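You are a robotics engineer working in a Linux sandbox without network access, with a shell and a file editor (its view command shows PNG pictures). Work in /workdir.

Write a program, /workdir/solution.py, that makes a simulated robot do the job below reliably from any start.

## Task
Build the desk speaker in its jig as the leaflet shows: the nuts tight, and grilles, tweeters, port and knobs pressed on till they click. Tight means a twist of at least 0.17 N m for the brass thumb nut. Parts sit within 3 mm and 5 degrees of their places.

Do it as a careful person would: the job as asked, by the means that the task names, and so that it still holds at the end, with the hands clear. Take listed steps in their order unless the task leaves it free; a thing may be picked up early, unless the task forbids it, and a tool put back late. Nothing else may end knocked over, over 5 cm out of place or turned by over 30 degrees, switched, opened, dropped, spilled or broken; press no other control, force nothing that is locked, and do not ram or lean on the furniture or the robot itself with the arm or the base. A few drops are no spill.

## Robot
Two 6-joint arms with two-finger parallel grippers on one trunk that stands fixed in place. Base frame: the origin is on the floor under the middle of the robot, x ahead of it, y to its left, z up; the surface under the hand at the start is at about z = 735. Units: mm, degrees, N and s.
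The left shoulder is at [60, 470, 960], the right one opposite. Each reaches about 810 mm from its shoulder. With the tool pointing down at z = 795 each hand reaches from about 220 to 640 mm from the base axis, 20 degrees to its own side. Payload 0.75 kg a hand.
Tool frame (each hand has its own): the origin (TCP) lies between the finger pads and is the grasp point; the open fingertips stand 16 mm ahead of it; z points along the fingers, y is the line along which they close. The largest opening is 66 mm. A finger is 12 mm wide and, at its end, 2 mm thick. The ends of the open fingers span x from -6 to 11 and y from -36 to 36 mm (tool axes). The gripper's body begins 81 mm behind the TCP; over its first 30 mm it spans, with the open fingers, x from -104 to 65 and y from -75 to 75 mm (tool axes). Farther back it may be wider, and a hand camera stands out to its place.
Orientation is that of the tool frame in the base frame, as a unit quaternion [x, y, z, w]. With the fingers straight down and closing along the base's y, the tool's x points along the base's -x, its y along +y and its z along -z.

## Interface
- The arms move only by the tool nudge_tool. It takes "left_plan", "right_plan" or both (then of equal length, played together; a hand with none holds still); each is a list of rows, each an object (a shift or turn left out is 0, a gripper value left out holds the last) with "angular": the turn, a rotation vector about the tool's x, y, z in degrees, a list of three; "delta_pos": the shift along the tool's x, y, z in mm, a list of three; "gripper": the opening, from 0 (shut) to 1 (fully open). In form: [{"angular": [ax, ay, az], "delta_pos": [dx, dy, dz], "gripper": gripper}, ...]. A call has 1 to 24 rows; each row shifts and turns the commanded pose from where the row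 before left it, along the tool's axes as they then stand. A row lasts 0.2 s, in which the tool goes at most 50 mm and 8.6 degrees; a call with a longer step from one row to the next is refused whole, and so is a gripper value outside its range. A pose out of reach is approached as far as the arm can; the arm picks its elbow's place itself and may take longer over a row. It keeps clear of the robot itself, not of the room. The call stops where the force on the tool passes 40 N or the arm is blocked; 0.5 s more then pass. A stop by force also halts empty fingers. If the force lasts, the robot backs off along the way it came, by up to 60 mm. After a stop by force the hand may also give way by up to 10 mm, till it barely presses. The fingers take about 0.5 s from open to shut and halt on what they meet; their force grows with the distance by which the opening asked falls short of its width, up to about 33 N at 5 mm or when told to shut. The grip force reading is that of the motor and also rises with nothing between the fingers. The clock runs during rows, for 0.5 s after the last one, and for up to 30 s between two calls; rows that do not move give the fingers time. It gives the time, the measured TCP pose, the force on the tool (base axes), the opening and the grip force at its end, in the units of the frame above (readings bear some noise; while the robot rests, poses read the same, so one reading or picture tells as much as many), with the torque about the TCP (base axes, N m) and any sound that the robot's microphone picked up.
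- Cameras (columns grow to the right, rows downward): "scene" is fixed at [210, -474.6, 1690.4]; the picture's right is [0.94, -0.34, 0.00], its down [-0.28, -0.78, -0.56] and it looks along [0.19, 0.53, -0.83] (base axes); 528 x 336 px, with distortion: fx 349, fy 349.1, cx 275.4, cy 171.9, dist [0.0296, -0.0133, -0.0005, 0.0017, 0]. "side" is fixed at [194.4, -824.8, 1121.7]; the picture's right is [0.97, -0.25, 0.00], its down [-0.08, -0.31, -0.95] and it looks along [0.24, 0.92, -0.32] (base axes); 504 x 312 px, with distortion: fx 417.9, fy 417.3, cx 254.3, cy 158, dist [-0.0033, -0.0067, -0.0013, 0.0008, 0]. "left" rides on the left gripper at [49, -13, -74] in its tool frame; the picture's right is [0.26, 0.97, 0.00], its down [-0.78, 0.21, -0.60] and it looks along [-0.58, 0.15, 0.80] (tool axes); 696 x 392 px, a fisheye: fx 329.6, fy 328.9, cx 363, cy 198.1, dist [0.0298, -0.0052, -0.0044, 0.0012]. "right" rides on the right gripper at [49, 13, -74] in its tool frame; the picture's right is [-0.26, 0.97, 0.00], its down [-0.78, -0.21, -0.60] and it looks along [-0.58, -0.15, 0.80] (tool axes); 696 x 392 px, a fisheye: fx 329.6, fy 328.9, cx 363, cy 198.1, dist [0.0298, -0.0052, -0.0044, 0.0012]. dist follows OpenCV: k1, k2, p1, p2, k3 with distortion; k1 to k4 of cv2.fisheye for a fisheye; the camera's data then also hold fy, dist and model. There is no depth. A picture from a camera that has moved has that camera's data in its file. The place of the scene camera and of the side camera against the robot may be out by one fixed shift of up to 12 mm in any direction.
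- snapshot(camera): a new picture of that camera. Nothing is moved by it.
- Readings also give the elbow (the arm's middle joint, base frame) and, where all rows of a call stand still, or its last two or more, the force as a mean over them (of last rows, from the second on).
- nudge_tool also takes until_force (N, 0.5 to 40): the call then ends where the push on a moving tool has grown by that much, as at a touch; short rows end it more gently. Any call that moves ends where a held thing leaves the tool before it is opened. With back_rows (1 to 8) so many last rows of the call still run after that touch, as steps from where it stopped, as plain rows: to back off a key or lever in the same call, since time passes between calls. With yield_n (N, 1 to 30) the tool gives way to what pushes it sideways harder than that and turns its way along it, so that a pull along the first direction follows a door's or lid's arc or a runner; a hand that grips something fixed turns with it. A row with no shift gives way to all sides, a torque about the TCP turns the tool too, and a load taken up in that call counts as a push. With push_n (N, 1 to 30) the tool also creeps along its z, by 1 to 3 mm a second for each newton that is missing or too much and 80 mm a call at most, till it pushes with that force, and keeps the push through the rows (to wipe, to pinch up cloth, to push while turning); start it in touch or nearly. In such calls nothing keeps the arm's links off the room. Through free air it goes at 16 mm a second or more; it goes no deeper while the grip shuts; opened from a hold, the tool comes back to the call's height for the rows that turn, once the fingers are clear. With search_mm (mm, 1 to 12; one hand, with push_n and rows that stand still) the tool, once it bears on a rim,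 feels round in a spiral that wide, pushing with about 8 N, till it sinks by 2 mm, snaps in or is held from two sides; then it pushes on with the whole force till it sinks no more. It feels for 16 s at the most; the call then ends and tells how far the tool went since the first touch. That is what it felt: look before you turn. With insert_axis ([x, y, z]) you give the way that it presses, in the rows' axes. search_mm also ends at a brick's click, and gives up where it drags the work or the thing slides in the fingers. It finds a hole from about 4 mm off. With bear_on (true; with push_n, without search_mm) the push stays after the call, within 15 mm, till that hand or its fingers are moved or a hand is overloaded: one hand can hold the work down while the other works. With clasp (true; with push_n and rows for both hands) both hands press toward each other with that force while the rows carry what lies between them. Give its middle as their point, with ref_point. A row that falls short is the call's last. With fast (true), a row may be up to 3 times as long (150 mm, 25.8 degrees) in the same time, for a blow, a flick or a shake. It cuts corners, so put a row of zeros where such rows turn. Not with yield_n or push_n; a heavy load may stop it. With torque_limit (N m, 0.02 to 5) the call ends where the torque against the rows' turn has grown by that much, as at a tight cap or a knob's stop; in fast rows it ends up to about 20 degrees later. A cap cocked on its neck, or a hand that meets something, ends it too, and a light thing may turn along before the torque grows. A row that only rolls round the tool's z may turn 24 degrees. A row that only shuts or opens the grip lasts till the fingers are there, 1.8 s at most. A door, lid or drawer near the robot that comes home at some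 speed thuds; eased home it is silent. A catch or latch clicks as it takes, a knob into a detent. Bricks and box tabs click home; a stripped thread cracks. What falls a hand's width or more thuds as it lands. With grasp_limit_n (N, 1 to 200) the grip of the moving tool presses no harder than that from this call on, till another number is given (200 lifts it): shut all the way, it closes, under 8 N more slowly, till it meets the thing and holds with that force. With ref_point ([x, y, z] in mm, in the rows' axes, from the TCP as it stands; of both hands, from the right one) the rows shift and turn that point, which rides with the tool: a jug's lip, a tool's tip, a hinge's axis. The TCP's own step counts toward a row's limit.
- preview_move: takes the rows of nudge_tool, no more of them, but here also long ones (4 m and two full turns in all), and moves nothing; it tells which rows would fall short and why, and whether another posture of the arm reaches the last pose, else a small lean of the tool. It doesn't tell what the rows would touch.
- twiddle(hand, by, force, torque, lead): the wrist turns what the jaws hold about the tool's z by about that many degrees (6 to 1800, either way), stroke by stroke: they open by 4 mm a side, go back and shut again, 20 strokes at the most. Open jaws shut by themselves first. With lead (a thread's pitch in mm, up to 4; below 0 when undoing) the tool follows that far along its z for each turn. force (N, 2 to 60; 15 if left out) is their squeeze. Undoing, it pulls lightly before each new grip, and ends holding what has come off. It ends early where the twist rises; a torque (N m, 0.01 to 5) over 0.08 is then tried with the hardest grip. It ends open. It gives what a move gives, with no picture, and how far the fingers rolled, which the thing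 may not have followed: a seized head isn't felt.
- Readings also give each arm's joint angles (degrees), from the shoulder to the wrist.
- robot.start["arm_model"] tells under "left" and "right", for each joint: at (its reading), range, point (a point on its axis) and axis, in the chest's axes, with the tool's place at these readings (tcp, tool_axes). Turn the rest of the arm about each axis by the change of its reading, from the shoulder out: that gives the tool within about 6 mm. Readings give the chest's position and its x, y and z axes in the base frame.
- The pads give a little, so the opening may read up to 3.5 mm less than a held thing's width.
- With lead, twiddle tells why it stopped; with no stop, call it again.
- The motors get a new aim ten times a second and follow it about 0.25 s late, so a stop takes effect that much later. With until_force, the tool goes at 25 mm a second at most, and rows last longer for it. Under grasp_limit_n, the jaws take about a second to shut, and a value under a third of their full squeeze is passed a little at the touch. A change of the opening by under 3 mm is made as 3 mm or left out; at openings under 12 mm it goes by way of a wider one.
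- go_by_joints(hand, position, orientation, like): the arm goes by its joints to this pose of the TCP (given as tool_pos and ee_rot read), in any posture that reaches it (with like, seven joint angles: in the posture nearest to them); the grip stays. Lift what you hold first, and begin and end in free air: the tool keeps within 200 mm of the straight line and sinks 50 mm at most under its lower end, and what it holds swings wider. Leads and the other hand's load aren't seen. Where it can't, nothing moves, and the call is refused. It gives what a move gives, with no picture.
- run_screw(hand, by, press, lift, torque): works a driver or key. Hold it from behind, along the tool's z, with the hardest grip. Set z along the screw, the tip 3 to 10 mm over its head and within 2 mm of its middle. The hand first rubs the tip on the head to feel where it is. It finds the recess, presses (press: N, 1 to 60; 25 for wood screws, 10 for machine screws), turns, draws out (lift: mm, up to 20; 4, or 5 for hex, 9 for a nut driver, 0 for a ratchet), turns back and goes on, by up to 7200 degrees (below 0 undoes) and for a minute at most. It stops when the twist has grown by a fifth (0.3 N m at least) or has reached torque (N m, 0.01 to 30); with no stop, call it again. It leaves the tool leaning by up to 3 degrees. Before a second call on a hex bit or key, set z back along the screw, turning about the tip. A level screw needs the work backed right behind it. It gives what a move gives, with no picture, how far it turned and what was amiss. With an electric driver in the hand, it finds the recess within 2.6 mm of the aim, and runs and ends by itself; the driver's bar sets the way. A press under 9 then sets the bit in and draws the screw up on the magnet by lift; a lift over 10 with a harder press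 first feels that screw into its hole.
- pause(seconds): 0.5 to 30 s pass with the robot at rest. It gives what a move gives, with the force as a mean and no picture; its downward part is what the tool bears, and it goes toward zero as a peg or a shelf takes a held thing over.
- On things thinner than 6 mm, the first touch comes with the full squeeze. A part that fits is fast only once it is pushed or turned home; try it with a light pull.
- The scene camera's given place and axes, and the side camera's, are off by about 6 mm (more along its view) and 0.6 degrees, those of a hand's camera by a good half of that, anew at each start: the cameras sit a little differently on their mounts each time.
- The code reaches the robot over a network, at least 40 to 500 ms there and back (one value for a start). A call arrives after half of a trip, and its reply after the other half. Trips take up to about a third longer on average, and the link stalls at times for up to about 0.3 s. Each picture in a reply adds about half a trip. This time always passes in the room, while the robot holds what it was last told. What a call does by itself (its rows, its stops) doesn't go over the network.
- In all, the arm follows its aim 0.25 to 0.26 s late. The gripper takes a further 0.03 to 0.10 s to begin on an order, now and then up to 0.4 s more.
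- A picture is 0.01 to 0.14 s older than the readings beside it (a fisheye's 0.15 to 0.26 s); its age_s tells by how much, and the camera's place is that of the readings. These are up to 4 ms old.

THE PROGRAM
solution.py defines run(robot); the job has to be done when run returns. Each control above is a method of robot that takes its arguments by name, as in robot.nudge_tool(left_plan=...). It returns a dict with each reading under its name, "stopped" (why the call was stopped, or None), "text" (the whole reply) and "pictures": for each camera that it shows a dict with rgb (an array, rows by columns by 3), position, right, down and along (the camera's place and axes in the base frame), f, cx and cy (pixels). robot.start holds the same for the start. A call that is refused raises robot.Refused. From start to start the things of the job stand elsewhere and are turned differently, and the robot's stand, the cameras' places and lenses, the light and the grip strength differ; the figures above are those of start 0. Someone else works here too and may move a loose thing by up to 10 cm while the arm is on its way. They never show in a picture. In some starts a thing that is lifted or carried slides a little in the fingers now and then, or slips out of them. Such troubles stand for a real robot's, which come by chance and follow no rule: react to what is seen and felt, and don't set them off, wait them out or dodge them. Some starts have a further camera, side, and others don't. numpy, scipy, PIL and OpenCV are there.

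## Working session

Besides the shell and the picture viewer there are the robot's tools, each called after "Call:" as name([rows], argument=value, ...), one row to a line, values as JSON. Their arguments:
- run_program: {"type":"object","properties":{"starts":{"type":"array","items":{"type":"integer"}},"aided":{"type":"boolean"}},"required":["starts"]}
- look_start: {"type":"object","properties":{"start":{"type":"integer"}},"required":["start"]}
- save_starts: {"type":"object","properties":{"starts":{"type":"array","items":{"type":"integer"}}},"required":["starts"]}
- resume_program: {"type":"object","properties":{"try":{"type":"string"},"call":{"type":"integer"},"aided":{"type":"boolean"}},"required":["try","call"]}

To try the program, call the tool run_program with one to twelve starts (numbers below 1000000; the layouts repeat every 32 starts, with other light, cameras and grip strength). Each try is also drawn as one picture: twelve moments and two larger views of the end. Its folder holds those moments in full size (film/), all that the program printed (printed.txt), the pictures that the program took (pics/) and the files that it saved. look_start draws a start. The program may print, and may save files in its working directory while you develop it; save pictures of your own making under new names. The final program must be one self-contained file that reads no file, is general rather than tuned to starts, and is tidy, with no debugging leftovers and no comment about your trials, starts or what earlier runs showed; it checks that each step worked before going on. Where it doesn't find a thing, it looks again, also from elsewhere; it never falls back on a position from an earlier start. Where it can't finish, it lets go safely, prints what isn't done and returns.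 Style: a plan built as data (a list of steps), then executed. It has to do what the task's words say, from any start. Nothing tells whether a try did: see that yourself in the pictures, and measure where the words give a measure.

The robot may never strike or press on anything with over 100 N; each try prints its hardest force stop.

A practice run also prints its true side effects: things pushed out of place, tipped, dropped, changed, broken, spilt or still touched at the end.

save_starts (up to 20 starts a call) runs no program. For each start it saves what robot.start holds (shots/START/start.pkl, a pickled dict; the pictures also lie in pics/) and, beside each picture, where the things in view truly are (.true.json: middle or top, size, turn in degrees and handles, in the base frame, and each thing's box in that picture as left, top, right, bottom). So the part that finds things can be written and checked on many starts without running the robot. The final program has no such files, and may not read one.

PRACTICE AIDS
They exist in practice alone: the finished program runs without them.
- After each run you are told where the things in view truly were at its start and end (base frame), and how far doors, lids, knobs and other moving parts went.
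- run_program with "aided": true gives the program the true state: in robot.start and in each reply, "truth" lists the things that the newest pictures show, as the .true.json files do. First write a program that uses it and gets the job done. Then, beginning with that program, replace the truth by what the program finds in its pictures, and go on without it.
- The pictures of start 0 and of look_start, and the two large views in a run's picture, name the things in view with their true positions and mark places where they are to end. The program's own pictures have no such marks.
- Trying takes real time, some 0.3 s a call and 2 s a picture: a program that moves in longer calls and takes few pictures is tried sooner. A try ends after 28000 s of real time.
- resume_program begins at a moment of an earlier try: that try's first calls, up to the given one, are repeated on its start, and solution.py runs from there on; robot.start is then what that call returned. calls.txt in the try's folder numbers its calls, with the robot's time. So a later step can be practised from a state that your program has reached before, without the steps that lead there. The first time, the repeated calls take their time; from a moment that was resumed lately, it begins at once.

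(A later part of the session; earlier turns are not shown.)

```bash
cd /workdir; cat src/k_hand.py
```

```text
# ---------------------------------------------------------------------------------------------
# Taking a part, and feeling it into its seat
# ---------------------------------------------------------------------------------------------

CAUGHT = 2.4  # a part that stays this far above where it was sent has caught on something
SCRUB_FORCE, SCRUB_DRAG = 2.6, 2.0
WALL_FORCE = 0.35
LONGEST_DESCENT = 24.0  # of the open fingers, before it is checked that nothing is in their way
PRESSED_IN = 1.8  # by this much the readings take a hand to be too low after it has pressed
LANES = (0, 1.5, 0, -1.5, -3, -1, 1, 3, 1, -2)


class Handler(Scout):
    @property
    def held(self):
        """The pose of the held part."""
        return self.arms.tool(self.hold.side) @ inv(self.hold.G)

    @property
    def foot(self):
        """The middle of the held part's underside, in tool axes."""
        return inv(self.hold.G)[:3, 3]

    @property
    def missed(self):
        """Whether the fingers have shut on nothing."""
        return self.arms.width(self.hold.side) < 0.6 * self.hold.grip.width

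    def height_over(self, T):
        return (self.held - T)[2, 3]

    def felt(self, target):
        """The target, shifted level to under the held part."""
        return shifted(target, (self.held - target)[:3, 3] * (1, 1, 0))

    def carry(self, T, speed, rest=2):
        """Takes the held part to a pose. Tells whether nothing stopped it."""
        return self.arms.go(self.hold.side, T @ self.hold.G, speed, rest=rest)

    def settle(self, T):
        """Brings the held part over a pose more closely than one move does."""
        aim = T
        for _ in range(4):
            ran = self.carry(aim, CREEP)
            miss = (T - self.held)[:3, 3] * (1, 1, 0)
            trace("settle", twist_between(T, self.held, T[:3, 3]))
            if not ran or np.linalg.norm(miss) < 0.6:
                return
            aim = shifted(aim, 0.4 * miss)

    def grasp(self, part, hold, goal):
        """Brings the open fingers down to a pose and shuts them on the part. Tells whether they hold it."""
        arms, kind, side, width = self.arms, part.kind, hold.side, hold.grip.width
        clear = (arms.tool(side) - goal)[2, 3]
        for height in np.linspace(clear, 0, int(clear / LONGEST_DESCENT) + 2)[1:]:
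            arms.go(side, lifted(goal, height), 2 * CREEP, rest=2)
            miss = (inv(lifted(goal, height)) @ arms.tool(side))[:3, 3]
            trace("down", miss)
            if miss[2] < (-6 if height else -4):
                arms.rise(side, clear - height + 7)
                return False
        arms.play(Motion(arms, side).grip(0), grasp_limit_n=kind.squeeze)
        trace("shut", arms.width(side), arms.reply[side + "_grip_force"], (inv(goal) @ arms.tool(side))[:3, 3])
        if not 0.6 * width < arms.width(side) < width + 3:
            self.open_and_rise(side, max(width, arms.width(side)) + RELEASE_SLACK, clear + 7)
            return False
        self.hold, hold.G = hold, hold.G @ pose(miss * (1, 0, 1))
        arms.load[side], arms.gripped[side] = (kind.weight, apply(inv(hold.G), kind.middle)), arms.width(side)
        return True

    def pick(self, part, leg):
        arms, hold, kind, side = self.arms, leg.hold, part.kind, leg.hold.side
        part.T = part.T @ leg.first_turn
        found = self.sight(self.look_over(part, hold), part, 30, 6.0)
        if found:
            self.close_in(side, lifted(part.T @ hold.G, kind.height - hold.grip.point[2] + 8), hold.grip.width + PICK_SLACK)
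            found = not kind.round or self.sight(arms.look(side), part, 10, 2.0)
        if not (found and self.grasp(part, hold, part.T @ hold.G)):
            self.bench.awkward.append(part.T @ hold.G)
            raise Lost("the fingers did not get hold of it" if found else "it is not where it was")
        hold.G, hold.planned = leg.last_turn @ hold.G, leg.last_turn @ hold.planned
        arms.rise(side, 25)

    def open_and_rise(self, side, opening, height):
        """Eases off whatever the hand bears, opens it and lifts it clear."""
        arms = self.arms
        arms.unload(side)
        here = arms.tool(side)
        motion = Motion(arms, side).to(here).rest(1).grip(opening)
        arms.play(motion.through(sum(paced(arms.path(side, here, lifted(here, height)), GENTLE), [])))

    def let_go(self, part):
        hold, part.T, self.hold = self.hold, self.held, None
        top = max(part.T[2, 3] + part.kind.height, self.bench.relief(part).top_under(part.T[:3, 3]))
        self.open_and_rise(hold.side, hold.grip.width + RELEASE_SLACK,
                           top + 10 - apply(self.arms.tool(hold.side), TIP)[2])

    def feed(self, target, floor, free=()):
        """Lowers the held part by steps to a height over a pose, with long ones through the free heights.

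        Tells whether it got there without catching."""
        while True:
            height = self.height_over(target)
            stride = min(14, height - free[0]) if free and free[0] + 4.5 < height < free[1] else 4.5
            height = max(floor, height - stride)
            ran = self.carry(lifted(target, height), max(CREEP, stride / 2))
            trace("feed", height, twist_between(target, self.held, target[:3, 3]))
            if not ran or self.height_over(target) > height + CAUGHT:
                return False
            if height == floor:
                return True

    def scrub(self, target, radius, lanes=LANES):
        """Rubs the held part about on what it has caught on. Tells whether it sank.

        The arm is stiff only toward its shoulder, so the strokes go that way while their lane drifts aside."""
        side, caught = self.hold.side, self.height_over(target)
        if not self.arms.anchored[side]:
            return False
        self.arms.play(Motion(self.arms, side).to(lifted(target, caught) @ self.hold.G, -SCRUB_FORCE * UP, self.foot).rest(2))
        trace("lean", twist_between(target, self.held, target[:3, 3]))
        if self.height_over(target) < caught - 2:
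            return True
        out = unit((target[:3, 3] - SHOULDER[side]) * (1, 1, 0))
        aside = np.cross(UP, out)
        lane, bias = (self.held - target)[:3, 3] @ aside, 0.0
        for count, goal in enumerate(lanes):
            motion = Motion(self.arms, side)
            turn = upright(0, 0, 0, np.degrees(1.2 / radius) * np.sin(2.4 * count) if radius else 0)
            for row in range(9):
                way = (-1) ** (count + row // 3)
                swing = way * (2 * (row % 3) - 1) / 3 * (1.6 + 0.12 * count)
                T = shifted(target, swing * out + (bias + lane + (goal - lane) * (row + 1) / 9) * aside + caught * UP)
                motion.to(T @ turn @ self.hold.G, way * SCRUB_DRAG * out - SCRUB_FORCE * UP, self.foot)
            if not self.arms.play(motion):
                break
            offset = (self.held - target)[:3, 3]
            trace("scrub", goal, offset @ aside, offset @ out, offset[2], twist_between(target, self.held, target[:3, 3])[3:])
            if offset[2] < caught - 2:
                return True
            lane, bias = goal, np.clip(bias + 0.6 * (goal - offset @ aside), -4, 4)
        return False

    def work_down(self, kind, target, floor, enough, free=()):
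        """Feeds the held part down, scrubbing where it catches above the height that is enough.

        Gives the pose that it then is over, or None where it doesn't go on."""
        for _ in range(6):
            if self.feed(target, floor, free) or self.height_over(target) <= enough:
                return target
            if not self.scrub(target, 0 if kind.round else kind.radius, () if kind is DIVIDER else LANES):
                break
            target = self.felt(target)
        return None

    def line_up(self, part, step):
        """Brings the held part to just over its first touch. Gives the pose that it is to be let go at, as seen."""
        seen = None
        for _ in range(4):
            view = self.arms.look(self.hold.side)
            self.see_held(view, part)
            fit = self.see_host(view)
            if fit and (seen is None or fit.count > seen.count / 2):
                seen = fit
            if seen is None:
                raise Trouble("the cabinet does not show")
            ready = lifted(seen.T @ step.release @ step.slant.pose(), step.entry + 6)
            miss = twist_between(self.held, ready, ready[:3, 3])
            trace("line up", miss)
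            if np.linalg.norm(miss[:2]) < 3 and -8 < miss[2] < 2.5 and np.linalg.norm(miss[3:]) < 2.0:
                break
            self.carry(ready, GENTLE, rest=3)
        return seen.T @ step.release

    def dip(self, part, step, target):
        """Puts the part's lowest corner in, brings that up to the walls, and rights the part about it.

        Gives the seat's pose as felt, or None where the corner doesn't go in."""
        slant, depth = step.slant, step.entry - step.slant.depth
        if slant is SQUARE:
            return target
        if self.work_down(part.kind, target @ slant.pose(), depth, depth + CAUGHT) is None:
            return None
        off_wall = unit(target[:3, :3] @ slant.shift)
        aside = np.cross(UP, off_wall)
        target = shifted(target, apply(self.held - target @ slant.pose(), slant.corner) @ aside * aside)
        trace("corner in", twist_between(target @ slant.pose(), self.held, apply(target, slant.corner) + depth * UP))
        poses = [lifted(target @ slant.pose(*shares), depth) @ self.hold.G for shares in slant.righting]
        self.arms.play(Motion(self.arms, self.hold.side).through(poses, -WALL_FORCE * off_wall, self.foot).rest(2))
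        trace("dipped", twist_between(target, self.held, target[:3, 3] + depth * UP))
        return self.felt(target)

    def insert(self, part, step):
        """Works the held part down into its seat, with a new look for each try. Gives the seat's pose as seen."""
        for _ in range(3):
            aimed = self.line_up(part, step)
            target = self.dip(part, step, aimed)
            if target is not None:
                target = self.work_down(part.kind, target, -2.0, min(6.5, 0.55 * step.entry), (8, step.entry - 7))
            if target is not None:
                return aimed
            self.back_out(aimed, step)
        raise Trouble("it does not go in")

    def back_out(self, target, step):
        self.arms.rise(self.hold.side, step.entry + 12 - self.height_over(target), 2 * CREEP, rest=3)
        self.arms.anchor(self.hold.side)

    def square(self, part):
        """Levels a divider in the grip, and feels how far it stands out, by pressing its edge on the cabinet's end wall."""
        hold, side = self.hold, self.hold.side
        hold.G = turned(hold.G, hold.planned[:3, :3] @ hold.G[:3, :3].T, apply(hold.G, PINCH))
        wall = self.bench.cabinet @ pose((0, MIRROR[side] * END_WALL, RIM))
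        self.travel(side, lifted(wall, 18) @ hold.G, part)
        self.feed(wall, -16.0, (6, 30))
        self.arms.press(side, (9,), PINCH, 8 * wall[:3, 0])
        trace("squared", twist_between(wall, self.held, wall[:3, 3]))
        if abs(self.height_over(wall)) < 18:
            hold.G = lifted(hold.G, self.height_over(wall) + PRESSED_IN)
        self.arms.rise(side, 20)
```

```bash
cd /workdir; cat src/l_work.py
```

```text
# ---------------------------------------------------------------------------------------------
# Fixing the parts
# ---------------------------------------------------------------------------------------------

GRIP_PRESSES, TIP_PRESSES = (11, 17), (14, 22, 28, 33)
THREAD_LEAD, THREAD_BEGINS = 0.85, 6.1
BEARING_TWIST, LEAST_TWIST, TIGHT_TWIST = 0.1, 0.23, 0.31
FIRM_SQUEEZE = 14
SLOT_AIMS = (0, 2, -2, 4, -4)
FAR_END_LOW = pose(R=rot_y(1))  # pushed near its other end, a divider can't jam that way round
PAD_TOP, PAD_GAP, PAD_SLACKS = 23.5, 49.5, (1.2, 1.3, 1.5, 1.7, 2.0, 2.4, 2.8)
SWEEP_SPEED = 6.0
MOST_TRIES, MOST_SWEEPS = 9, 5


def sits(kind, seat, T, slack, most_turn=5.0):
    """Whether a part at T counts as in its seat, as far as one picture can tell."""
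    twist = twist_between(seat, T, apply(seat, kind.middle))
    aside, turn, tilt = (np.linalg.norm(twist[axes]) for axes in ([0, 1], [3, 4, 5], [3, 4]))
    return aside < slack and abs(twist[2]) < 3.7 and turn < most_turn and np.radians(tilt) * kind.radius < 5


class Builder(Handler):
    def set_down(self, part, step):
        self.see_held(self.arms.look(self.hold.side), part)
        target = self.bench.cabinet @ step.seat
        self.feed(target, -3.5, (4, 40))
        target = self.felt(target)
        self.let_go(part)
        part.T = target

    def sweep(self, part, step):
        """Lowers the amplifier into the lane and pushes along it, as long as the hand keeps up."""
        arms, side, cabinet = self.arms, self.hold.side, self.bench.cabinet
        self.see_held(arms.look(side), part)
        if not self.feed(cabinet @ step.release, SWEEP_HEIGHT, (18, RIM + 20)):
            raise Trouble("it does not get down behind the cabinet")
        runs = np.linspace(0, step.length, int(step.length / SWEEP_SPEED) + 2)[1:]
        for stage in np.array_split(runs, len(runs) // 7 + 1):
            poses = [cabinet @ step.along(run, SWEEP_HEIGHT) for run in stage]
            ran = arms.play(Motion(arms, side).through([T @ self.hold.G for T in poses]).rest(1))
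            lag = step.way * (poses[-1] - self.held)[1, 3]
            trace("sweep", stage[-1], twist_between(poses[-1], self.held, poses[-1][:3, 3]), arms.reply[side + "_force"])
            if not ran or lag > SWEEP_GAP:
                break
        self.carry(shifted(self.held, -SWEEP_GAP * step.way * cabinet[:3, 1]), 2 * CREEP, rest=0)
        arms.rise(side, 30)

    def find_seated(self, part, step, hold):
        """Looks at a part that has been let go. Gives its seat's pose and its own as they show."""
        part.T, hold.G = self.bench.cabinet @ step.seat, hold.planned
        seen = self.see_seated(self.look_over(part, hold), part, step.seat)
        if seen is None:
            raise Lost("it is not in its seat")
        return seen

    def check(self, part, step, hold):
        if not sits(part.kind, *self.find_seated(part, step, hold), step.slack):
            raise Trouble("it sits askew")

    def leave(self, part, step):
        """Lets the part go, and makes sure that it sits in its seat."""
        hold = self.hold
        self.let_go(part)
        self.check(part, step, hold)

    def lay_in(self, part, step):
        self.insert(part, step)
        self.leave(part, step)

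    def bed_down(self, part, step):
        """Lays a pad in. Nothing guides it, so it is shifted by its top till it lies true."""
        hold, lean, allowance = self.hold, step.release[:3, :3], np.zeros(3)
        cramped = np.clip((abs(hold.pitch) - 14) / 10, 0, 1)  # slanting fingers are wider between the walls
        aimed = self.insert(part, step)
        self.settle(aimed)
        host = self.see_host(self.arms.look(hold.side))
        if host and distance(host.T @ step.release, aimed) < 7:
            self.settle(shifted(aimed, (host.T @ step.release - aimed)[:3, 3] * (1, 1, 0)))
        self.let_go(part)
        for count, slack in enumerate(PAD_SLACKS):
            seat, T = self.find_seated(part, step, hold)
            if sits(PAD, seat, T, max(slack, 2.4 * cramped), 3.5):
                return
            allowance -= (count > 0) * np.clip((T - seat)[:3, 3], -3, 3) * (0.5, 0.5, 0)
            hold.G = lifted(hold.planned, PAD_TOP + cramped - hold.grip.point[2])
            goal = turned(T @ hold.G, lean, apply(T @ hold.G, TIP))
            self.close_in(hold.side, lifted(goal, 14), PAD_GAP - 1.5 * cramped)
            if self.grasp(part, hold, goal):
                self.arms.rise(hold.side, 4.5, CREEP)
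                self.settle(shifted(seat, allowance) @ pose((0, 0, 4.5), lean))
                self.let_go(part)
            elif cramped:
                break
        self.check(part, step, hold)

    def enter_slots(self, part, step, aimed):
        """Gets a divider's ends into their slots, the near one first. Gives how many are in, and the seat's pose."""
        target = self.dip(part, step, aimed)
        if target is None:
            return 0, aimed
        if not self.feed(target, step.entry - 17):
            return 1, target
        self.see_swing(self.arms.look(self.hold.side), part, target @ inv(step.seat))
        far_end = apply(inv(target) @ self.held, -step.slant.corner)
        trace("far end", far_end)
        return 1 + (far_end[2] < step.entry - 9), target

    def slide_in(self, part, step):
        """Slides a divider down its slots. After a catch it is levelled anew, and aimed otherwise."""
        hold, catches = self.hold, [0, 0]
        for _ in range(MOST_TRIES):
            aimed = self.line_up(part, step)
            near, far = (SLOT_AIMS[count % len(SLOT_AIMS)] for count in catches)
            aim = turned(pose((0, near, 0)), rot_z(np.degrees(far / part.kind.size[0])), step.slant.corner)
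            ends, target = self.enter_slots(part, step, aimed @ aim)
            if ends == 2:
                self.work_down(part.kind, target @ FAR_END_LOW, -2.0, 8, (8, step.entry - 22))
                trace("slide from", self.height_over(target))
                return self.leave(part, step)
            catches[ends] += 1
            trace("catches", catches)
            self.back_out(aimed, step)
            self.square(part)
            self.travel(hold.side, step.approach(self.bench.cabinet) @ hold.G, part)
        raise Trouble("it does not go in")

    def click_in(self, part, step):
        """Pushes the part home in the grip, or else with the fingertips on its rim."""
        arms, side = self.arms, self.hold.side
        snaps = arms.snaps
        self.insert(part, step)
        R = arms.tool(side)[:3, :3]
        corner = TIP + np.array([TIP_HALF_WIDTH * np.clip(-R[2, 0] / 0.1, -1, 1), 0, 0])
        top = pose(apply(self.held, part.kind.level * UP) - R @ corner, R)
        snapped = arms.snaps > snaps or arms.press(side, GRIP_PRESSES, self.foot)
        self.let_go(part)
        if snapped:
            return
        trace("unsnapped", arms.play(Motion(arms, side).rest(2)), self.see_seated(arms.look(side), part, step.seat))
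        for _ in range(2):
            arms.go(side, lifted(top, 5), GENTLE, opening=part.kind.rim, rest=1)
            arms.go(side, lifted(top, -2.5), CREEP, rest=1)
            trace("on top", twist_between(top, arms.tool(side), apply(top, corner)), arms.width(side))
            snapped = arms.press(side, TIP_PRESSES, corner)
            arms.rise(side, 15)
            arms.anchor(side)
            if snapped:
                return
        raise Trouble("it does not click")

    def swing(self, motion, T, start, end, force=NO_FORCE):
        """Adds the rows that turn the hand clockwise about a nut at T, from one angle to another."""
        def path(s):
            return T @ upright(0, 0, 0, -start - s * (end - start)) @ self.hold.G
        speed = 22 - 0.2 * abs(self.hold.pitch)
        return motion.through(sum(paced(path, TRAVEL, speed), []), force, self.foot)

    def start_thread(self, part, step):
        """Sets the nut on its stud, rubs it about in case it stands on the top, and turns it once.

        Gives its seat's pose and its height over that. The jolt of the thread as it takes may stop the arm."""
        arms, side = self.arms, self.hold.side
        target = self.line_up(part, step)
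        arms.unload(side)
        self.settle(lifted(target, step.entry + 2.5))
        if arms.anchored[side]:
            self.feed(target, 3.0)
            trace("dropped", twist_between(target, self.held, target[:3, 3]), arms.width(side))
            self.scrub(target, 0, LANES[:4])
        T = lifted(self.felt(target), self.height_over(target))
        if arms.anchored[side] and arms.play(self.swing(Motion(arms, side, True), T, 0, self.hold.stroke, -SCRUB_FORCE * UP).rest(2)):
            trace("first stroke", self.hold.stroke, twist_between(target, self.held, target[:3, 3]), arms.twist(side))
            return self.felt(target), self.height_over(target)
        if not self.missed and self.height_over(target) > step.entry + 6:
            raise Trouble("it does not get on its stud")
        return target, THREAD_BEGINS

    def regrip(self, T, angle):
        """Opens the fingers and turns them back round the nut, by way of the free air after a stop or a miss."""
        arms, side, opening = self.arms, self.hold.side, self.hold.grip.width + PICK_SLACK
        if self.missed or not arms.anchored[side]:
            arms.play(Motion(arms, side).grip(opening))
            arms.rise(side, 20)
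            arms.anchor(side)
            self.carry(lifted(T, 20), TRAVEL)
            self.carry(T, 2 * CREEP, rest=3)
        else:
            arms.play(self.swing(Motion(arms, side, True).grip(opening), T, angle, 0).rest(2))

    def tighten(self, T, idle):
        """Turns the nut on by small steps in the hardest grip, as long as it may be bearing.

        idle: the twist that the wrist reads on a free nut. Gives the angle, and the most twist beyond that."""
        arms, side, stroke = self.arms, self.hold.side, self.hold.stroke
        for squeeze in (NUT.squeeze, FULL_SQUEEZE):
            arms.play(Motion(arms, side).grip(0), grasp_limit_n=squeeze)
        angle, twist, most = 0.0, 0.0, 0.0
        while arms.anchored[side] and most < TIGHT_TWIST and angle < (stroke if most > BEARING_TWIST else min(50, stroke)):
            angle += 4 if twist > BEARING_TWIST else 10
            if arms.play(Motion(arms, side).to(T @ upright(0, 0, 0, -angle) @ self.hold.G).rest(1)):
                twist = arms.twist(side) - idle
            most = max(most, twist)
            trace("tighten", angle, arms.twist(side) - idle, twist_between(T, self.held, T[:3, 3]), arms.width(side))
        return angle, most

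    def nut_rise(self, part, seat):
        """How much higher than thought the nut stands on its stud, as far as one picture is to be believed."""
        seen = self.see_seated(self.arms.look(self.hold.side), part, seat)
        if seen and distance(*seen) > 7:
            self.let_go(part)
            raise Lost("it has fallen off its stud")
        return 0.7 * (seen[1] - seen[0])[2, 3] if seen else 0

    def screw_on(self, part, step):
        """Runs the nut down stroke by stroke in a light grip. Near the end each stroke begins by tightening.

        Where the fingers slip before the full twist, the least one will do once three strokes have reached it."""
        arms, hold, side, stroke = self.arms, self.hold, self.hold.side, self.hold.stroke
        seat, height = self.start_thread(part, step)
        hold.G, angle, idle, twists, misses = hold.planned, stroke, [], [], 0
        for count in range(5000 // stroke):
            self.regrip(lifted(seat, height), angle)
            if misses or count % (450 // stroke) == 0:
                height += self.nut_rise(part, lifted(step.seat, height))
            T, angle, twist, squeeze = lifted(seat, np.clip(height, 0, step.entry)), 0, 0, NUT.squeeze
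            if len(idle) > 2 and (height < 2 or count * stroke > 2600):
                (angle, twist), squeeze = self.tighten(T, np.median(idle)), FIRM_SQUEEZE
            twists.append(twist)
            if twist >= TIGHT_TWIST or np.sum(np.array(twists) >= LEAST_TWIST) >= 3:
                return self.let_go(part)
            if angle < stroke and arms.anchored[side]:
                motion = self.swing(Motion(arms, side, True).grip(0), T, angle, stroke, -SCRUB_FORCE * UP * (height > 5))
                if arms.play(motion.rest(2), grasp_limit_n=squeeze) and not angle:
                    idle.append(arms.twist(side))
                angle = stroke
                trace("stroke", height, arms.twist(side), twist_between(seat, self.held, seat[:3, 3]), arms.width(side))
            misses = misses + 1 if self.missed else 0
            if misses > 1:
                self.let_go(part)
                raise Lost("it is not on its stud")
            height = max(0, height - THREAD_LEAD * stroke / 360)
        self.let_go(part)
        raise Trouble("it does not get tight")

    def choose(self, step, parts):
        """The part that suits a step best, and its first carry."""
        seat = self.bench.cabinet @ step.seat
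        part, leg = min(((part, Planner(self.bench, part).first_leg(step)) for part in parts),
                        key=lambda pair: pair[1].cost + distance(pair[0].T, seat) / 300)
        if leg.hold is None:
            raise Trouble(f"the {step.kind.name} is out of reach")
        trace("LEG", step.kind.name, leg.cost, leg.step.finish, leg.hold.side, leg.hold.pitch, leg.hold.stroke, part.T[:3, 3],
              yaw_and_tilt(part.T @ leg.first_turn @ leg.hold.G)[0], (self.bench.cabinet @ leg.step.seat)[:3, 3],
              yaw_and_tilt(self.bench.cabinet @ leg.step.release @ leg.last_turn @ leg.hold.G)[0])
        return part, leg

    def put_back(self, part, T):
        """Takes the held part back to where it was picked up."""
        self.travel(self.hold.side, lifted(T, 25) @ self.hold.G, part)
        self.see_held(self.arms.look(self.hold.side), part)
        self.work_down(part.kind, T, -3.5, 6)
        self.let_go(part)
        part.T = T

    def put_down(self):
        """Lowers what a hand may still hold till it rests, and lets it go there."""
        if self.hold:
            self.feed(shifted(self.held, -self.height_over(upright(0, 0, TABLE)) * UP), -3.5)
            hold, self.hold = self.hold, None
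            self.open_and_rise(hold.side, hold.grip.width + RELEASE_SLACK, 40)

    def attempt(self, part, leg):
        """One carry. A part that doesn't go in, or has served as a tool, is put back."""
        self.pick(part, leg)
        source = part.T @ inv(leg.last_turn)
        try:
            self.travel(leg.hold.side, leg.step.approach(self.bench.cabinet) @ leg.hold.G, part)
            getattr(self, leg.step.finish)(part, leg.step)
        except Lost:
            raise
        except Trouble:
            if self.hold:
                self.bench.awkward.append(self.bench.cabinet @ leg.step.release @ leg.hold.planned)
                self.put_back(part, source)
            raise
        if self.hold:
            self.put_back(part, source)

    def recover(self, part):
        """Finds a part again that is no longer where it was thought to be."""
        near = (self.held if self.hold else part.T)[:3, 3]
        if self.hold and self.arms.gripped[self.hold.side]:
            with suppress(Lost):
                self.put_down()
        self.hold = None
        self.bench.parts.remove(part)
        return self.look_for(part.kind, near)

    def perform(self, step):
        """Does a step, trying again with the same part where something goes wrong. Gives the part."""
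        parts, self.bench.awkward = self.bench.loose(step.kind) or [self.look_for(step.kind)], []
        for _ in range(MOST_TRIES):
            part, leg = self.choose(step, parts)
            parts = [part]
            try:
                self.attempt(part, leg)
                if leg.step is step:
                    return part
            except Trouble as trouble:
                trace("LOST" if isinstance(trouble, Lost) else "TROUBLE", step.kind.name, trouble)
                if isinstance(trouble, Lost) or self.hold:
                    parts = [self.recover(part)]
        raise Trouble(f"the {step.kind.name} could not be brought to its place")

    def prepare(self, plan):
        """Bares the battery, and sweeps out what lies behind the cabinet, where the fingers would not get at them."""
        bench = self.bench
        if step := uncovering(bench):
            self.perform(step)
            bench.find_parts([self.look_along(side) for side in SIDES])
        for _ in range(MOST_SWEEPS):
            step = best_sweep(bench, plan)
            if step is None:
                break
            trace("SWEEP", step.way, yaw_of(step.seat), step.seat[:2, 3], step.length, [(part.kind.name, T[:2, 3].round().tolist()) for part, T in step.loads.items()])
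            self.perform(step)
            bench.parts = [part for part in bench.parts if part not in step.loads]
            bench.find_parts([self.look_along(side) for side in SIDES])
        self.bench.awkward = []

    def fit(self, step):
        self.bench.mark_fitted(self.perform(step), step.seat)

    def withdraw(self):
        """Takes both hands clear."""
        with suppress(Trouble):
            self.put_down()
        for side in SIDES:
            with suppress(Trouble):
                self.travel(side, parking(side), rest=0)
```

```bash
cd /workdir; cat src/j_move.py src/m_run.py; cat tmp/devtail.py
```

```text
# ---------------------------------------------------------------------------------------------
# Getting about, and looking
# ---------------------------------------------------------------------------------------------

LOOK_BACK = 58.0
# How a part may sit otherwise in the grip, as it was taken and after a slide: twists in tool axes if crisp, else in its own.
CRISP_LEEWAYS = [1.2, 0.5, 1.2, 0.8, 1.0, 0.8], [4.0, 0.8, 5.0, 2.0, 9.0, 2.0]
ROUND_LEEWAYS = [1.2, 0.5, 1.2, 0.4, 0.5, 0.4], [4.0, 0.8, 5.0, 0.5, 0.8, 0.5]
VAGUE_LEEWAYS = [3.0, 0.5, 0.6, 0.4, 1.0, 0.4], [4.0, 0.6, 2.5, 0.4, 9.0, 0.4]
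SHIFTS = [(0, 0, 0, 0, 0, 0), (0, 0, 4, 0, 0, 0), (4, 0, 0, 0, 0, 0), (-4, 0, 0, 0, 0, 0)]
PIVOTS = [(0, 0, 0, 0, 7, 0), (0, 0, 0, 0, -7, 0)]
SWING_LEEWAY = [0.6, 0.4, 0.6, 0.4, 8.0, 0.4]
# How a part may sit otherwise in its seat, as twists in the base's axes.
SEAT_LEEWAYS = {DIVIDER: [1, 0.5, 6, 0.4, 3, 0.4], PAD: [3, 3, 0.7, 0.3, 0.3, 3]}


def covariance(T, leeway):
    """A leeway that is given in a pose's axes, as a covariance in the base's."""
    axes = np.kron(np.eye(2), T[:3, :3])
    return axes @ np.diag(np.square(leeway)) @ axes.T


def station(side, x, y, z, yaw=0.0, pitch=0.0):
    """A pose of the left hand, or its mirror image for the right one."""
    return pose((x, MIRROR[side] * y, z), pointing(MIRROR[side] * yaw, pitch))


def parking(side):
    return station(side, 330, 430, 1000)


def vantage(side, point, height, turn):
    """A pose from which a hand's camera looks down on a point of the table, clear of the robot's body."""
    bearing = np.degrees(np.arctan2(*(point[:2] - SHOULDER[side][:2])[::-1])) + turn
    x, y = point[:2] - 0.4 * height * rot_z(bearing)[:2, 0]
    return pose((max(x, TRUNK_FRONT + 100), y, TABLE + height), pointing(bearing, -5))


def overlook(part, hold):
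    """A pose behind the grasp from which the whole of the part shows between the open fingers, a divider's face too."""
    kind = part.kind
    along = apply(inv(hold.G), kind.shape.rigid_edges[:, :3])[:, 0]
    back = np.clip(max(along.mean() + 10, along.max() - 22), 0, 55)
    aside = -40 * MIRROR[hold.side] * (kind is DIVIDER)
    return part.T @ hold.G @ pose((back, aside, hold.grip.point[2] - kind.height - LOOK_BACK))


class Scout:
    """Moves the hands over the bench and keeps track of where things are."""

    def __init__(self, robot):
        self.arms = Arms(robot)
        self.calibration = self.arms.calibration
        self.bench = Bench(self.calibration)
        self.hold = None

    def travel(self, side, goal, part=None, opening=None, rest=3):
        """Takes a hand, with the part that it may hold, over everything on the way to a pose."""
        arms, relief = self.arms, self.bench.relief(part)
        other = SIDES[1 - SIDES.index(side)]
        if distance(arms.tool(other), parking(other)) > 40 and distance(goal, parking(side)) > 1:
            self.travel(other, parking(other), rest=0)
        points = hand_points(side, round(max(opening or 0, arms.width(side))))
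        droop = np.zeros(len(points))
        if part:
            load = apply(inv(self.hold.G), part.kind.shape.rigid_edges[:, :3])
            points, droop = np.vstack([points, load]), np.r_[droop, 4 + 0.12 * np.linalg.norm(load - PINCH, axis=1)]
        start = arms.tool(side)
        samples = [arms.path(side, start, goal)(s) for s in np.linspace(0, 1, 30)]
        wanting = [relief.depths(apply(T, points) - droop[:, None] * UP)[-1] + 14 for T in samples]
        level = max([T[2, 3] + more for T, more in zip(samples, wanting) if more > 0], default=0)
        if level > start[2, 3] + 2:
            arms.rise(side, level - start[2, 3], 20)
        arms.anchor(side)
        start, above = arms.tool(side), lifted(goal, max(0, level - goal[2, 3]))
        path, last = arms.path(side, start, above), level < goal[2, 3] + 2
        allowed = [relief.overreach(apply(T, points)) for T in (start, above)]

        def clear_of_stands(s):
            excess = relief.overreach(apply(path(s), points)) - np.interp(s, (0, 1), allowed)
            return shifted(path(s), np.array([-max(excess, 0), 0, 0]))

        if not (arms.follow(side, clear_of_stands, TRAVEL, opening, rest * last)
                and (last or arms.go(side, goal, 20, rest=rest))):
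            raise Trouble(f"the {side} arm was stopped on its way")

    def close_in(self, side, goal, opening):
        """Takes an empty hand a short way to a pose: straight where nothing is in between."""
        arms, relief = self.arms, self.bench.relief()
        path, points = arms.path(side, arms.tool(side), goal), hand_points(side, opening)
        depths = [relief.depths(apply(path(s), points))[1] for s in np.linspace(0, 1, 12)]
        if max(depths) > max(0, depths[-1]):
            arms.go(side, lifted(goal, (arms.tool(side) - goal)[2, 3]), GENTLE, opening=opening)
        arms.go(side, goal, GENTLE, opening=opening, rest=3)

    def look_over(self, part, hold):
        """A picture from behind a grasp."""
        T = overlook(part, hold)
        depth = self.bench.relief().depths(apply(T, hand_points(hold.side, FULL_OPENING)))[2]
        self.travel(hold.side, lifted(T, max(0, depth + 4)), opening=FULL_OPENING)
        return self.arms.look(hold.side)

    def look_along(self, side):
        """A picture along the cabinet from one of its ends, in which the table behind it shows too."""
        x, y = self.bench.cabinet[:2, 3] * (1, MIRROR[side])
        self.travel(side, station(side, x + 30, y + 215, 985, -80), opening=FULL_OPENING)
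        return self.arms.look(side)

    def survey(self):
        """Finds the cameras' mounts, the cabinet and the kit's parts."""
        arms, bench, pictures = self.arms, self.bench, {side: [] for side in SIDES}
        for side in SIDES:
            arms.anchor(side)
        for left, right, wanted in ((290, 290, True), (480, 100, True), (290, 290, False), (100, 480, True)):
            arms.go_both({"left": station("left", 350, left, 1035, 0, -14),
                          "right": station("right", 350, right, 1035, 0, -14)}, rest=3)
            for side in SIDES * wanted:
                pictures[side].append(arms.snapshot(side))
        for side in SIDES:
            self.calibration.mount[side] = find_mount([arms.robot.start["pictures"][side], *pictures[side]], arms.given[side])
        views = [arms.look(side, picture) for side in SIDES for picture in pictures[side]]
        if not bench.find_cabinet(views):
            raise Trouble("the cabinet is not in sight")
        views += [self.look_along(side) for side in SIDES]
        bench.calibrate(views)
        bench.find_parts(views)
        trace("calibration", self.calibration.x)
        trace("lacking", [kind.name for kind in bench.lacking()])

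    def look_for(self, kind, near=None):
        """Looks for a part of a kind about a place, and then all over the bench."""
        grid = [self.bench.cabinet[:3, 3] + (x, y, 0) for x in (-150, 50) for y in range(-440, 441, 220)]
        if near is not None:
            grid = [near, near] + sorted(grid, key=lambda point: np.linalg.norm(point - near))
        for count, point in enumerate(grid):
            side = min(SIDES, key=lambda side: np.linalg.norm(point - SHOULDER[side]))
            self.arms.rise(side, max(0, TABLE + 130 - self.arms.tool(side)[2, 3]), 20)
            self.travel(side, vantage(side, point, 170, 35 * MIRROR[side] * (count % 2)), opening=FULL_OPENING)
            view = self.arms.look(side)
            part = self.bench.find_stray(view, kind, point)
            trace("look for", kind.name, point, bool(part), part and part.T[:3, 3])
            trace_fit("stray", view, self.bench.others()[-1:] * bool(part))
            if part:
                return part
        raise Trouble(f"no {kind.name} is to be seen")

    def sight(self, view, part, radius, leeway):
        """Finds a standing part near where it was. Tells whether the picture shows it there."""
        kind, others, T = part.kind, self.bench.things(part) + self.bench.fixtures, part.T
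        leeway = [leeway, leeway, 2.5, 0.5, 0.5, 0.01 if kind.round else leeway]
        fit = view.search(kind.shape, T, leeway, apply(T, kind.middle), radius, others)
        score = quality(view, kind, fit, others) if fit.count else 0.0
        trace("sight", kind.name, fit.share, fit.count, score, twist_between(T, fit.T, T[:3, 3]))
        trace_fit("sight", view, [(kind.shape, fit.T)], others)
        if score < 0.38:
            return False
        ray = apply(fit.T, kind.level * UP) - view.eye
        higher = (fit.T - T)[2, 3]
        part.T = shifted(fit.T, ray / ray[2] * (0.6 * kind.crisp * np.clip(higher, -4, 4) - higher))
        return True

    def see_held(self, view, part):
        """Finds how the part sits in the fingers."""
        hold, kind = self.hold, part.kind
        shape = pad_shape(self.arms.width(hold.side) + 0.75) if kind is PAD else kind.shape
        T, pads = view.tool @ inv(hold.G), apply(view.tool, PINCH)
        axes = np.kron(np.eye(2), view.tool[:3, :3])
        leeways = ROUND_LEEWAYS if kind.round else CRISP_LEEWAYS if kind.crisp else VAGUE_LEEWAYS
        tight, loose = (covariance(view.tool if kind.crisp else T, leeway) for leeway in leeways)
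        best = max(Fit(T, share=0.3), view.fit(shape, T, tight, pads, (), (8, 5, 3, 2)), key=lambda fit: fit.share)
        slid = max((view.fit(shape, twisted(T, axes @ twist, pads), loose, pads, (), (12, 8, 5, 3, 2), T)
                    for twist in SHIFTS + PIVOTS * (not kind.round)), key=lambda fit: fit.share)
        trace("held", kind.name, best.share, best.count, axes.T @ twist_between(T, best.T, pads),
              slid.share, axes.T @ twist_between(T, slid.T, pads))
        best = slid if slid.share > best.share + 0.12 else best
        trace_fit("held", view, [(shape, best.T)])
        hold.G, part.T = inv(best.T) @ view.tool, best.T

    def see_swing(self, view, part, cabinet):
        """Finds how far a part that is part way into the cabinet has swung about the fingers' pads."""
        shape, others = part.kind.shape, [(self.bench.host, cabinet)]
        T, pads = view.tool @ inv(self.hold.G), apply(view.tool, PINCH)
        leeway = covariance(view.tool, SWING_LEEWAY)
        best = max((view.fit(shape, turned(T, rot(angle * view.tool[:3, 1]), pads), leeway, pads, others, (8, 5, 3, 2), T)
                    for angle in range(-12, 13, 3)), key=lambda fit: fit.share)
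        trace("swing", best.share, best.count, twist_between(T, best.T, pads))
        trace_fit("swing", view, [(shape, best.T)], others)
        self.hold.G, part.T = inv(best.T) @ view.tool, best.T

    def see_host(self, view, *without):
        """Finds the cabinet in a picture. Gives the fit, or None."""
        shape, T, others = self.bench.host, self.bench.cabinet, self.bench.others(*without)
        fit = view.search(shape, T, [3, 3, 2.5, 0.7, 0.7, 1.0], apply(view.tool, TIP), 20, others)
        trace("host", fit.share, fit.count, twist_between(T, fit.T, apply(view.tool, TIP)))
        trace_fit("host", view, [(shape, fit.T)] + [
            pair for pair in others if np.linalg.norm(pair[1][:3, 3] - apply(view.tool, TIP)) < 90], others)
        return fit if fit.share > 0.35 and fit.count > 20 else None

    def see_seated(self, view, part, seat):
        """Finds a part about a pose in the cabinet's axes. Gives that pose and the part's as they show, or None."""
        kind, believed = part.kind, self.bench.cabinet
        host = kind is not BAFFLE and self.see_host(view, part)
        cabinet = host.T if host else believed
        others = [(shape, cabinet @ inv(believed) @ T) for shape, T in self.bench.things(part)]
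        T = cabinet @ seat
        middle = apply(T, kind.middle)
        leeway = np.array(SEAT_LEEWAYS.get(kind, [3, 3, 4, 3, 3, 0.01 if kind.round else 3]))
        fit = view.fit(kind.shape, T, leeway, middle, others, (8, 5, 3, 2))
        if kind is DIVIDER:
            wedged = [view.fit(kind.shape, twisted(T, np.array([0, 0, height, 0, tilt, 0]), middle), leeway,
                               middle + height * UP, others, (12, 8, 5, 3, 2))
                      for height in range(6, 55, 6) for tilt in (0, -5, 5)]
            best = max((fit, *wedged), key=lambda fit: fit.share * fit.count * ((fit.T - T)[2, 3] > -4))
            fit = best if best.share > fit.share + 0.08 or (fit.T - T)[2, 3] < -4 else fit
        elif fit.share < 0.6:
            wider = view.search(kind.shape, T, leeway * (2, 2, 1, 1, 1, 2), middle, 30, others)
            fit = wider if wider.share > fit.share + 0.1 else fit
        score = quality(view, kind, fit, others) if fit.count else 0.0
        trace("seated", kind.name, fit.share, fit.count, score, twist_between(T, fit.T, middle))
        trace_fit("seated", view, [(kind.shape, fit.T)], others)
        if score < 0.2:
            return None
        part.T = believed @ inv(cabinet) @ fit.T
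        return T, fit.T



# ---------------------------------------------------------------------------------------------
# The plan, in the leaflet's order
# ---------------------------------------------------------------------------------------------

# The fingers have room beside the battery only while they lean away from the near wall.
LEANING = Slant((18.5, 0, 0), (0, 15, 0), (-0.7, 0, 0))
# A pad is let fall the last bit, from a hand that leans away from the divider.
PAD_RELEASES = {s: Slant((0, 0, 0), (-4 * s, 0, 0), (0, 0, 12)) for s in SIGNS}
TO_THE_WALL = [(1, 0.5), (1, 0), (1, -0.2), (0.85, -0.2), (0.7, -0.3)]
BATTERY_CORNER = Slant((18.5, 33, 0), (-4, 0, 0), (-2, -3, 0), 5,
                       TO_THE_WALL + [(0.55, -0.4), (0.4, -0.5), (0.2, -0.5), (0, -0.5)])
# A divider's far end swings to and fro as it comes down, to find its slot.
DIVIDER_CORNER = Slant((-60.4, 0, 0), (0, -8, 0), (2.5, 0, 0), 11,
                       TO_THE_WALL + [(0.6 - 0.6 * row / 16, -0.6, 2 * np.sin(row * np.pi / 4)) for row in range(17)])

PLAN = [
    Step(BATTERY, (-26, 0, FLOOR), 7.5, "lay_in", release=LEANING, slant=BATTERY_CORNER, hover=(0, 0, 28)),
    Step(AMPLIFIER, (31, 0, FLOOR), 9.0, "lay_in", hover=(-3, 0, 28)),
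    Step(DIVIDER, (0, -42, FLOOR), 61.0, "slide_in", slant=DIVIDER_CORNER, stop=(0, 42, FLOOR)),
    Step(DIVIDER, (0, 42, FLOOR), 61.0, "slide_in", slant=DIVIDER_CORNER),
    *[Step(PAD, (0, s * 84.5, FLOOR), 49.0, "bed_down", release=PAD_RELEASES[s]) for s in (-1, 1)],
    Step(BAFFLE, (0, 0, RIM), 20.0, "lay_in", hover=(36, 0, 28), slack=8),
    *[Step(NUT, (x, y, FACE), 8.3, "screw_on", hover=(0, 0, 22)) for x, y in STUDS],
    *[Step(DRIVER, (-18, y, FACE - 21), 21.0, "lay_in") for y in (78, -78)],
    *[Step(GRILLE, (-18, y, FACE), 9.0, "click_in") for y in (78, -78)],
    Step(PORT, (-26, 0, FACE - 35.4), 35.4, "click_in"),
    *[Step(TWEETER, (38, y, FACE - 10.5), 10.5, "click_in") for y in (78, -78)],
    *[Step(KNOB, (39, y, FACE + 1), 10.0, "click_in") for y in (16, -16)],
]


def run(robot):
    builder, left = Builder(robot), list(PLAN)
    try:
        builder.survey()
        builder.prepare(PLAN)
        while left:
            builder.fit(left[0])
            left.pop(0)
    except Trouble as trouble:
        print(f"Stopped: {trouble}. Not fitted: {', '.join(step.kind.name for step in left)}.")
    builder.withdraw()


# ---- development only ----
import pickle as _pickle, traceback as _traceback, time as _time
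np.set_printoptions(suppress=True, precision=2, linewidth=250)
_LOG, _STATE = [], {"calls": 0, "time": 0.0, "file": None}


def _short(x):
    if isinstance(x, (float, np.floating)): return "%.2f" % x
    if isinstance(x, np.ndarray): return "[" + " ".join("%.1f" % v if abs(v) >= 10 else "%.2f" % v for v in x.ravel()) + "]"
    if isinstance(x, tuple): return "(" + " ".join(map(_short, x)) + ")"
    return str(x)


def trace(*a):
    if _STATE["file"] is None: _STATE["file"] = open("trace.txt", "w")
    print("%d %.0fs" % (_STATE["calls"], _STATE["time"]), *map(_short, a), file=_STATE["file"], flush=True)


def trace_fit(tag, view, things, others=()):
    im = (255 * (np.clip(view.image, 0, 255) / 255.) ** .8 * np.where(view.free, 1, .8)[..., None]).astype(np.uint8)[..., ::-1]
    z = cv2.warpAffine(im, np.array([[2, 0, 0], [0, 2, 0]], float), (1392, 784), flags=cv2.INTER_CUBIC)
    for sh, T in things:
        rows, st = sh.seen(view, T, [o for o in others if o[1] is not T], most=5000)
        if not len(rows): continue
        px, n = view.normals(apply(T, rows[:, :3]), rows[:, 3:6] @ T[:3, :3].T); off, m = view.edge_offsets(px, n, st, 2)
        for p, o, k in zip(px, off, m):
            cv2.circle(z, tuple(np.rint(p * 32).astype(int)), 18, (0, 255, 0) if abs(o) < 1 and k > .02 else (255, 0, 255), -1, cv2.LINE_AA, 4)
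    cv2.imwrite("o%04d_%s.jpg" % (_STATE["calls"], tag), z, [cv2.IMWRITE_JPEG_QUALITY, 85])
    _LOG.append(dict(fit=tag, call=_STATE["calls"], side=view.side, q=view.q, cam=view.T, tool=view.tool, poses=[T for _, T in things]))


class _Proxy:
    def __init__(self, robot):
        self._robot, self.start, self.Refused = robot, robot.start, robot.Refused
        _LOG.append(dict(start=self._slim(robot.start)))

    @staticmethod
    def _slim(r):
        r = dict(r)
        if r.get("pictures"): r["pictures"] = {c: {k: v for k, v in p.items() if k != "rgb"} for c, p in r["pictures"].items()}
        return r

    def __getattr__(self, name):
        def call(**kw):
            _STATE["calls"] += 1
            if _STATE["time"] > _STATE.get("limit", 2750): raise RuntimeError("time limit")
            try: r = getattr(self._robot, name)(**kw)
            except self.Refused as e:
                trace("REFUSED", name, str(e)[:200]); _LOG.append(dict(name=name, kw=kw, refused=str(e))); raise
            _STATE["time"] = r.get("time", _STATE["time"])
            _LOG.append(dict(name=name, kw=kw, reply=self._slim(r)))
            odd = [l for l in r["text"].split("\n") if l and not (l.startswith(("left_", "right_", "chest", "time", "stops so far")) or "joints allow" in l)]
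            if name != "snapshot" and (odd or r.get("stopped")): trace("SAID", name, r.get("stopped"), " | ".join(odd)[:420])
            return r
        return call


_FULL = list(PLAN)


def _variant_short():
    _STATE["limit"] = 900


def _run(robot):
    builder = Builder(robot)
    builder.survey()
    try: builder.prepare(_FULL)
    except Trouble as trouble:
        print(trouble); trace("FAILED prepare", trouble)
        with suppress(Trouble): builder.put_down()
    for step in PLAN:
        try:
            builder.fit(step)
        except Trouble as trouble:
            print(trouble); trace("FAILED", step.kind.name, trouble)
            with suppress(Trouble): builder.put_down()
    builder.withdraw()


def run(robot):
    global PLAN
    key = tuple(round(v) for v in robot.start["left_tool_pos"])
    near = [k for k in _STEPS if np.abs(np.subtract(k, key)).max() < 3] or [k for k in _STEPS if k == (0, 0, 0)]
    if near:
        PLAN = [PLAN[i] for i in _STEPS[near[0]][0]]
        for name in _STEPS[near[0]][1]: globals()['_variant_' + name]()
    began = _time.time()
    try: _run(_Proxy(robot))
    except Exception: print(_traceback.format_exc()[-900:])
    finally:
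        print("robot %.0f s, real %.0f s, %d calls" % (_STATE["time"], _time.time() - began, _STATE["calls"]))
        _pickle.dump(_LOG, open("log.pkl", "wb"))
```

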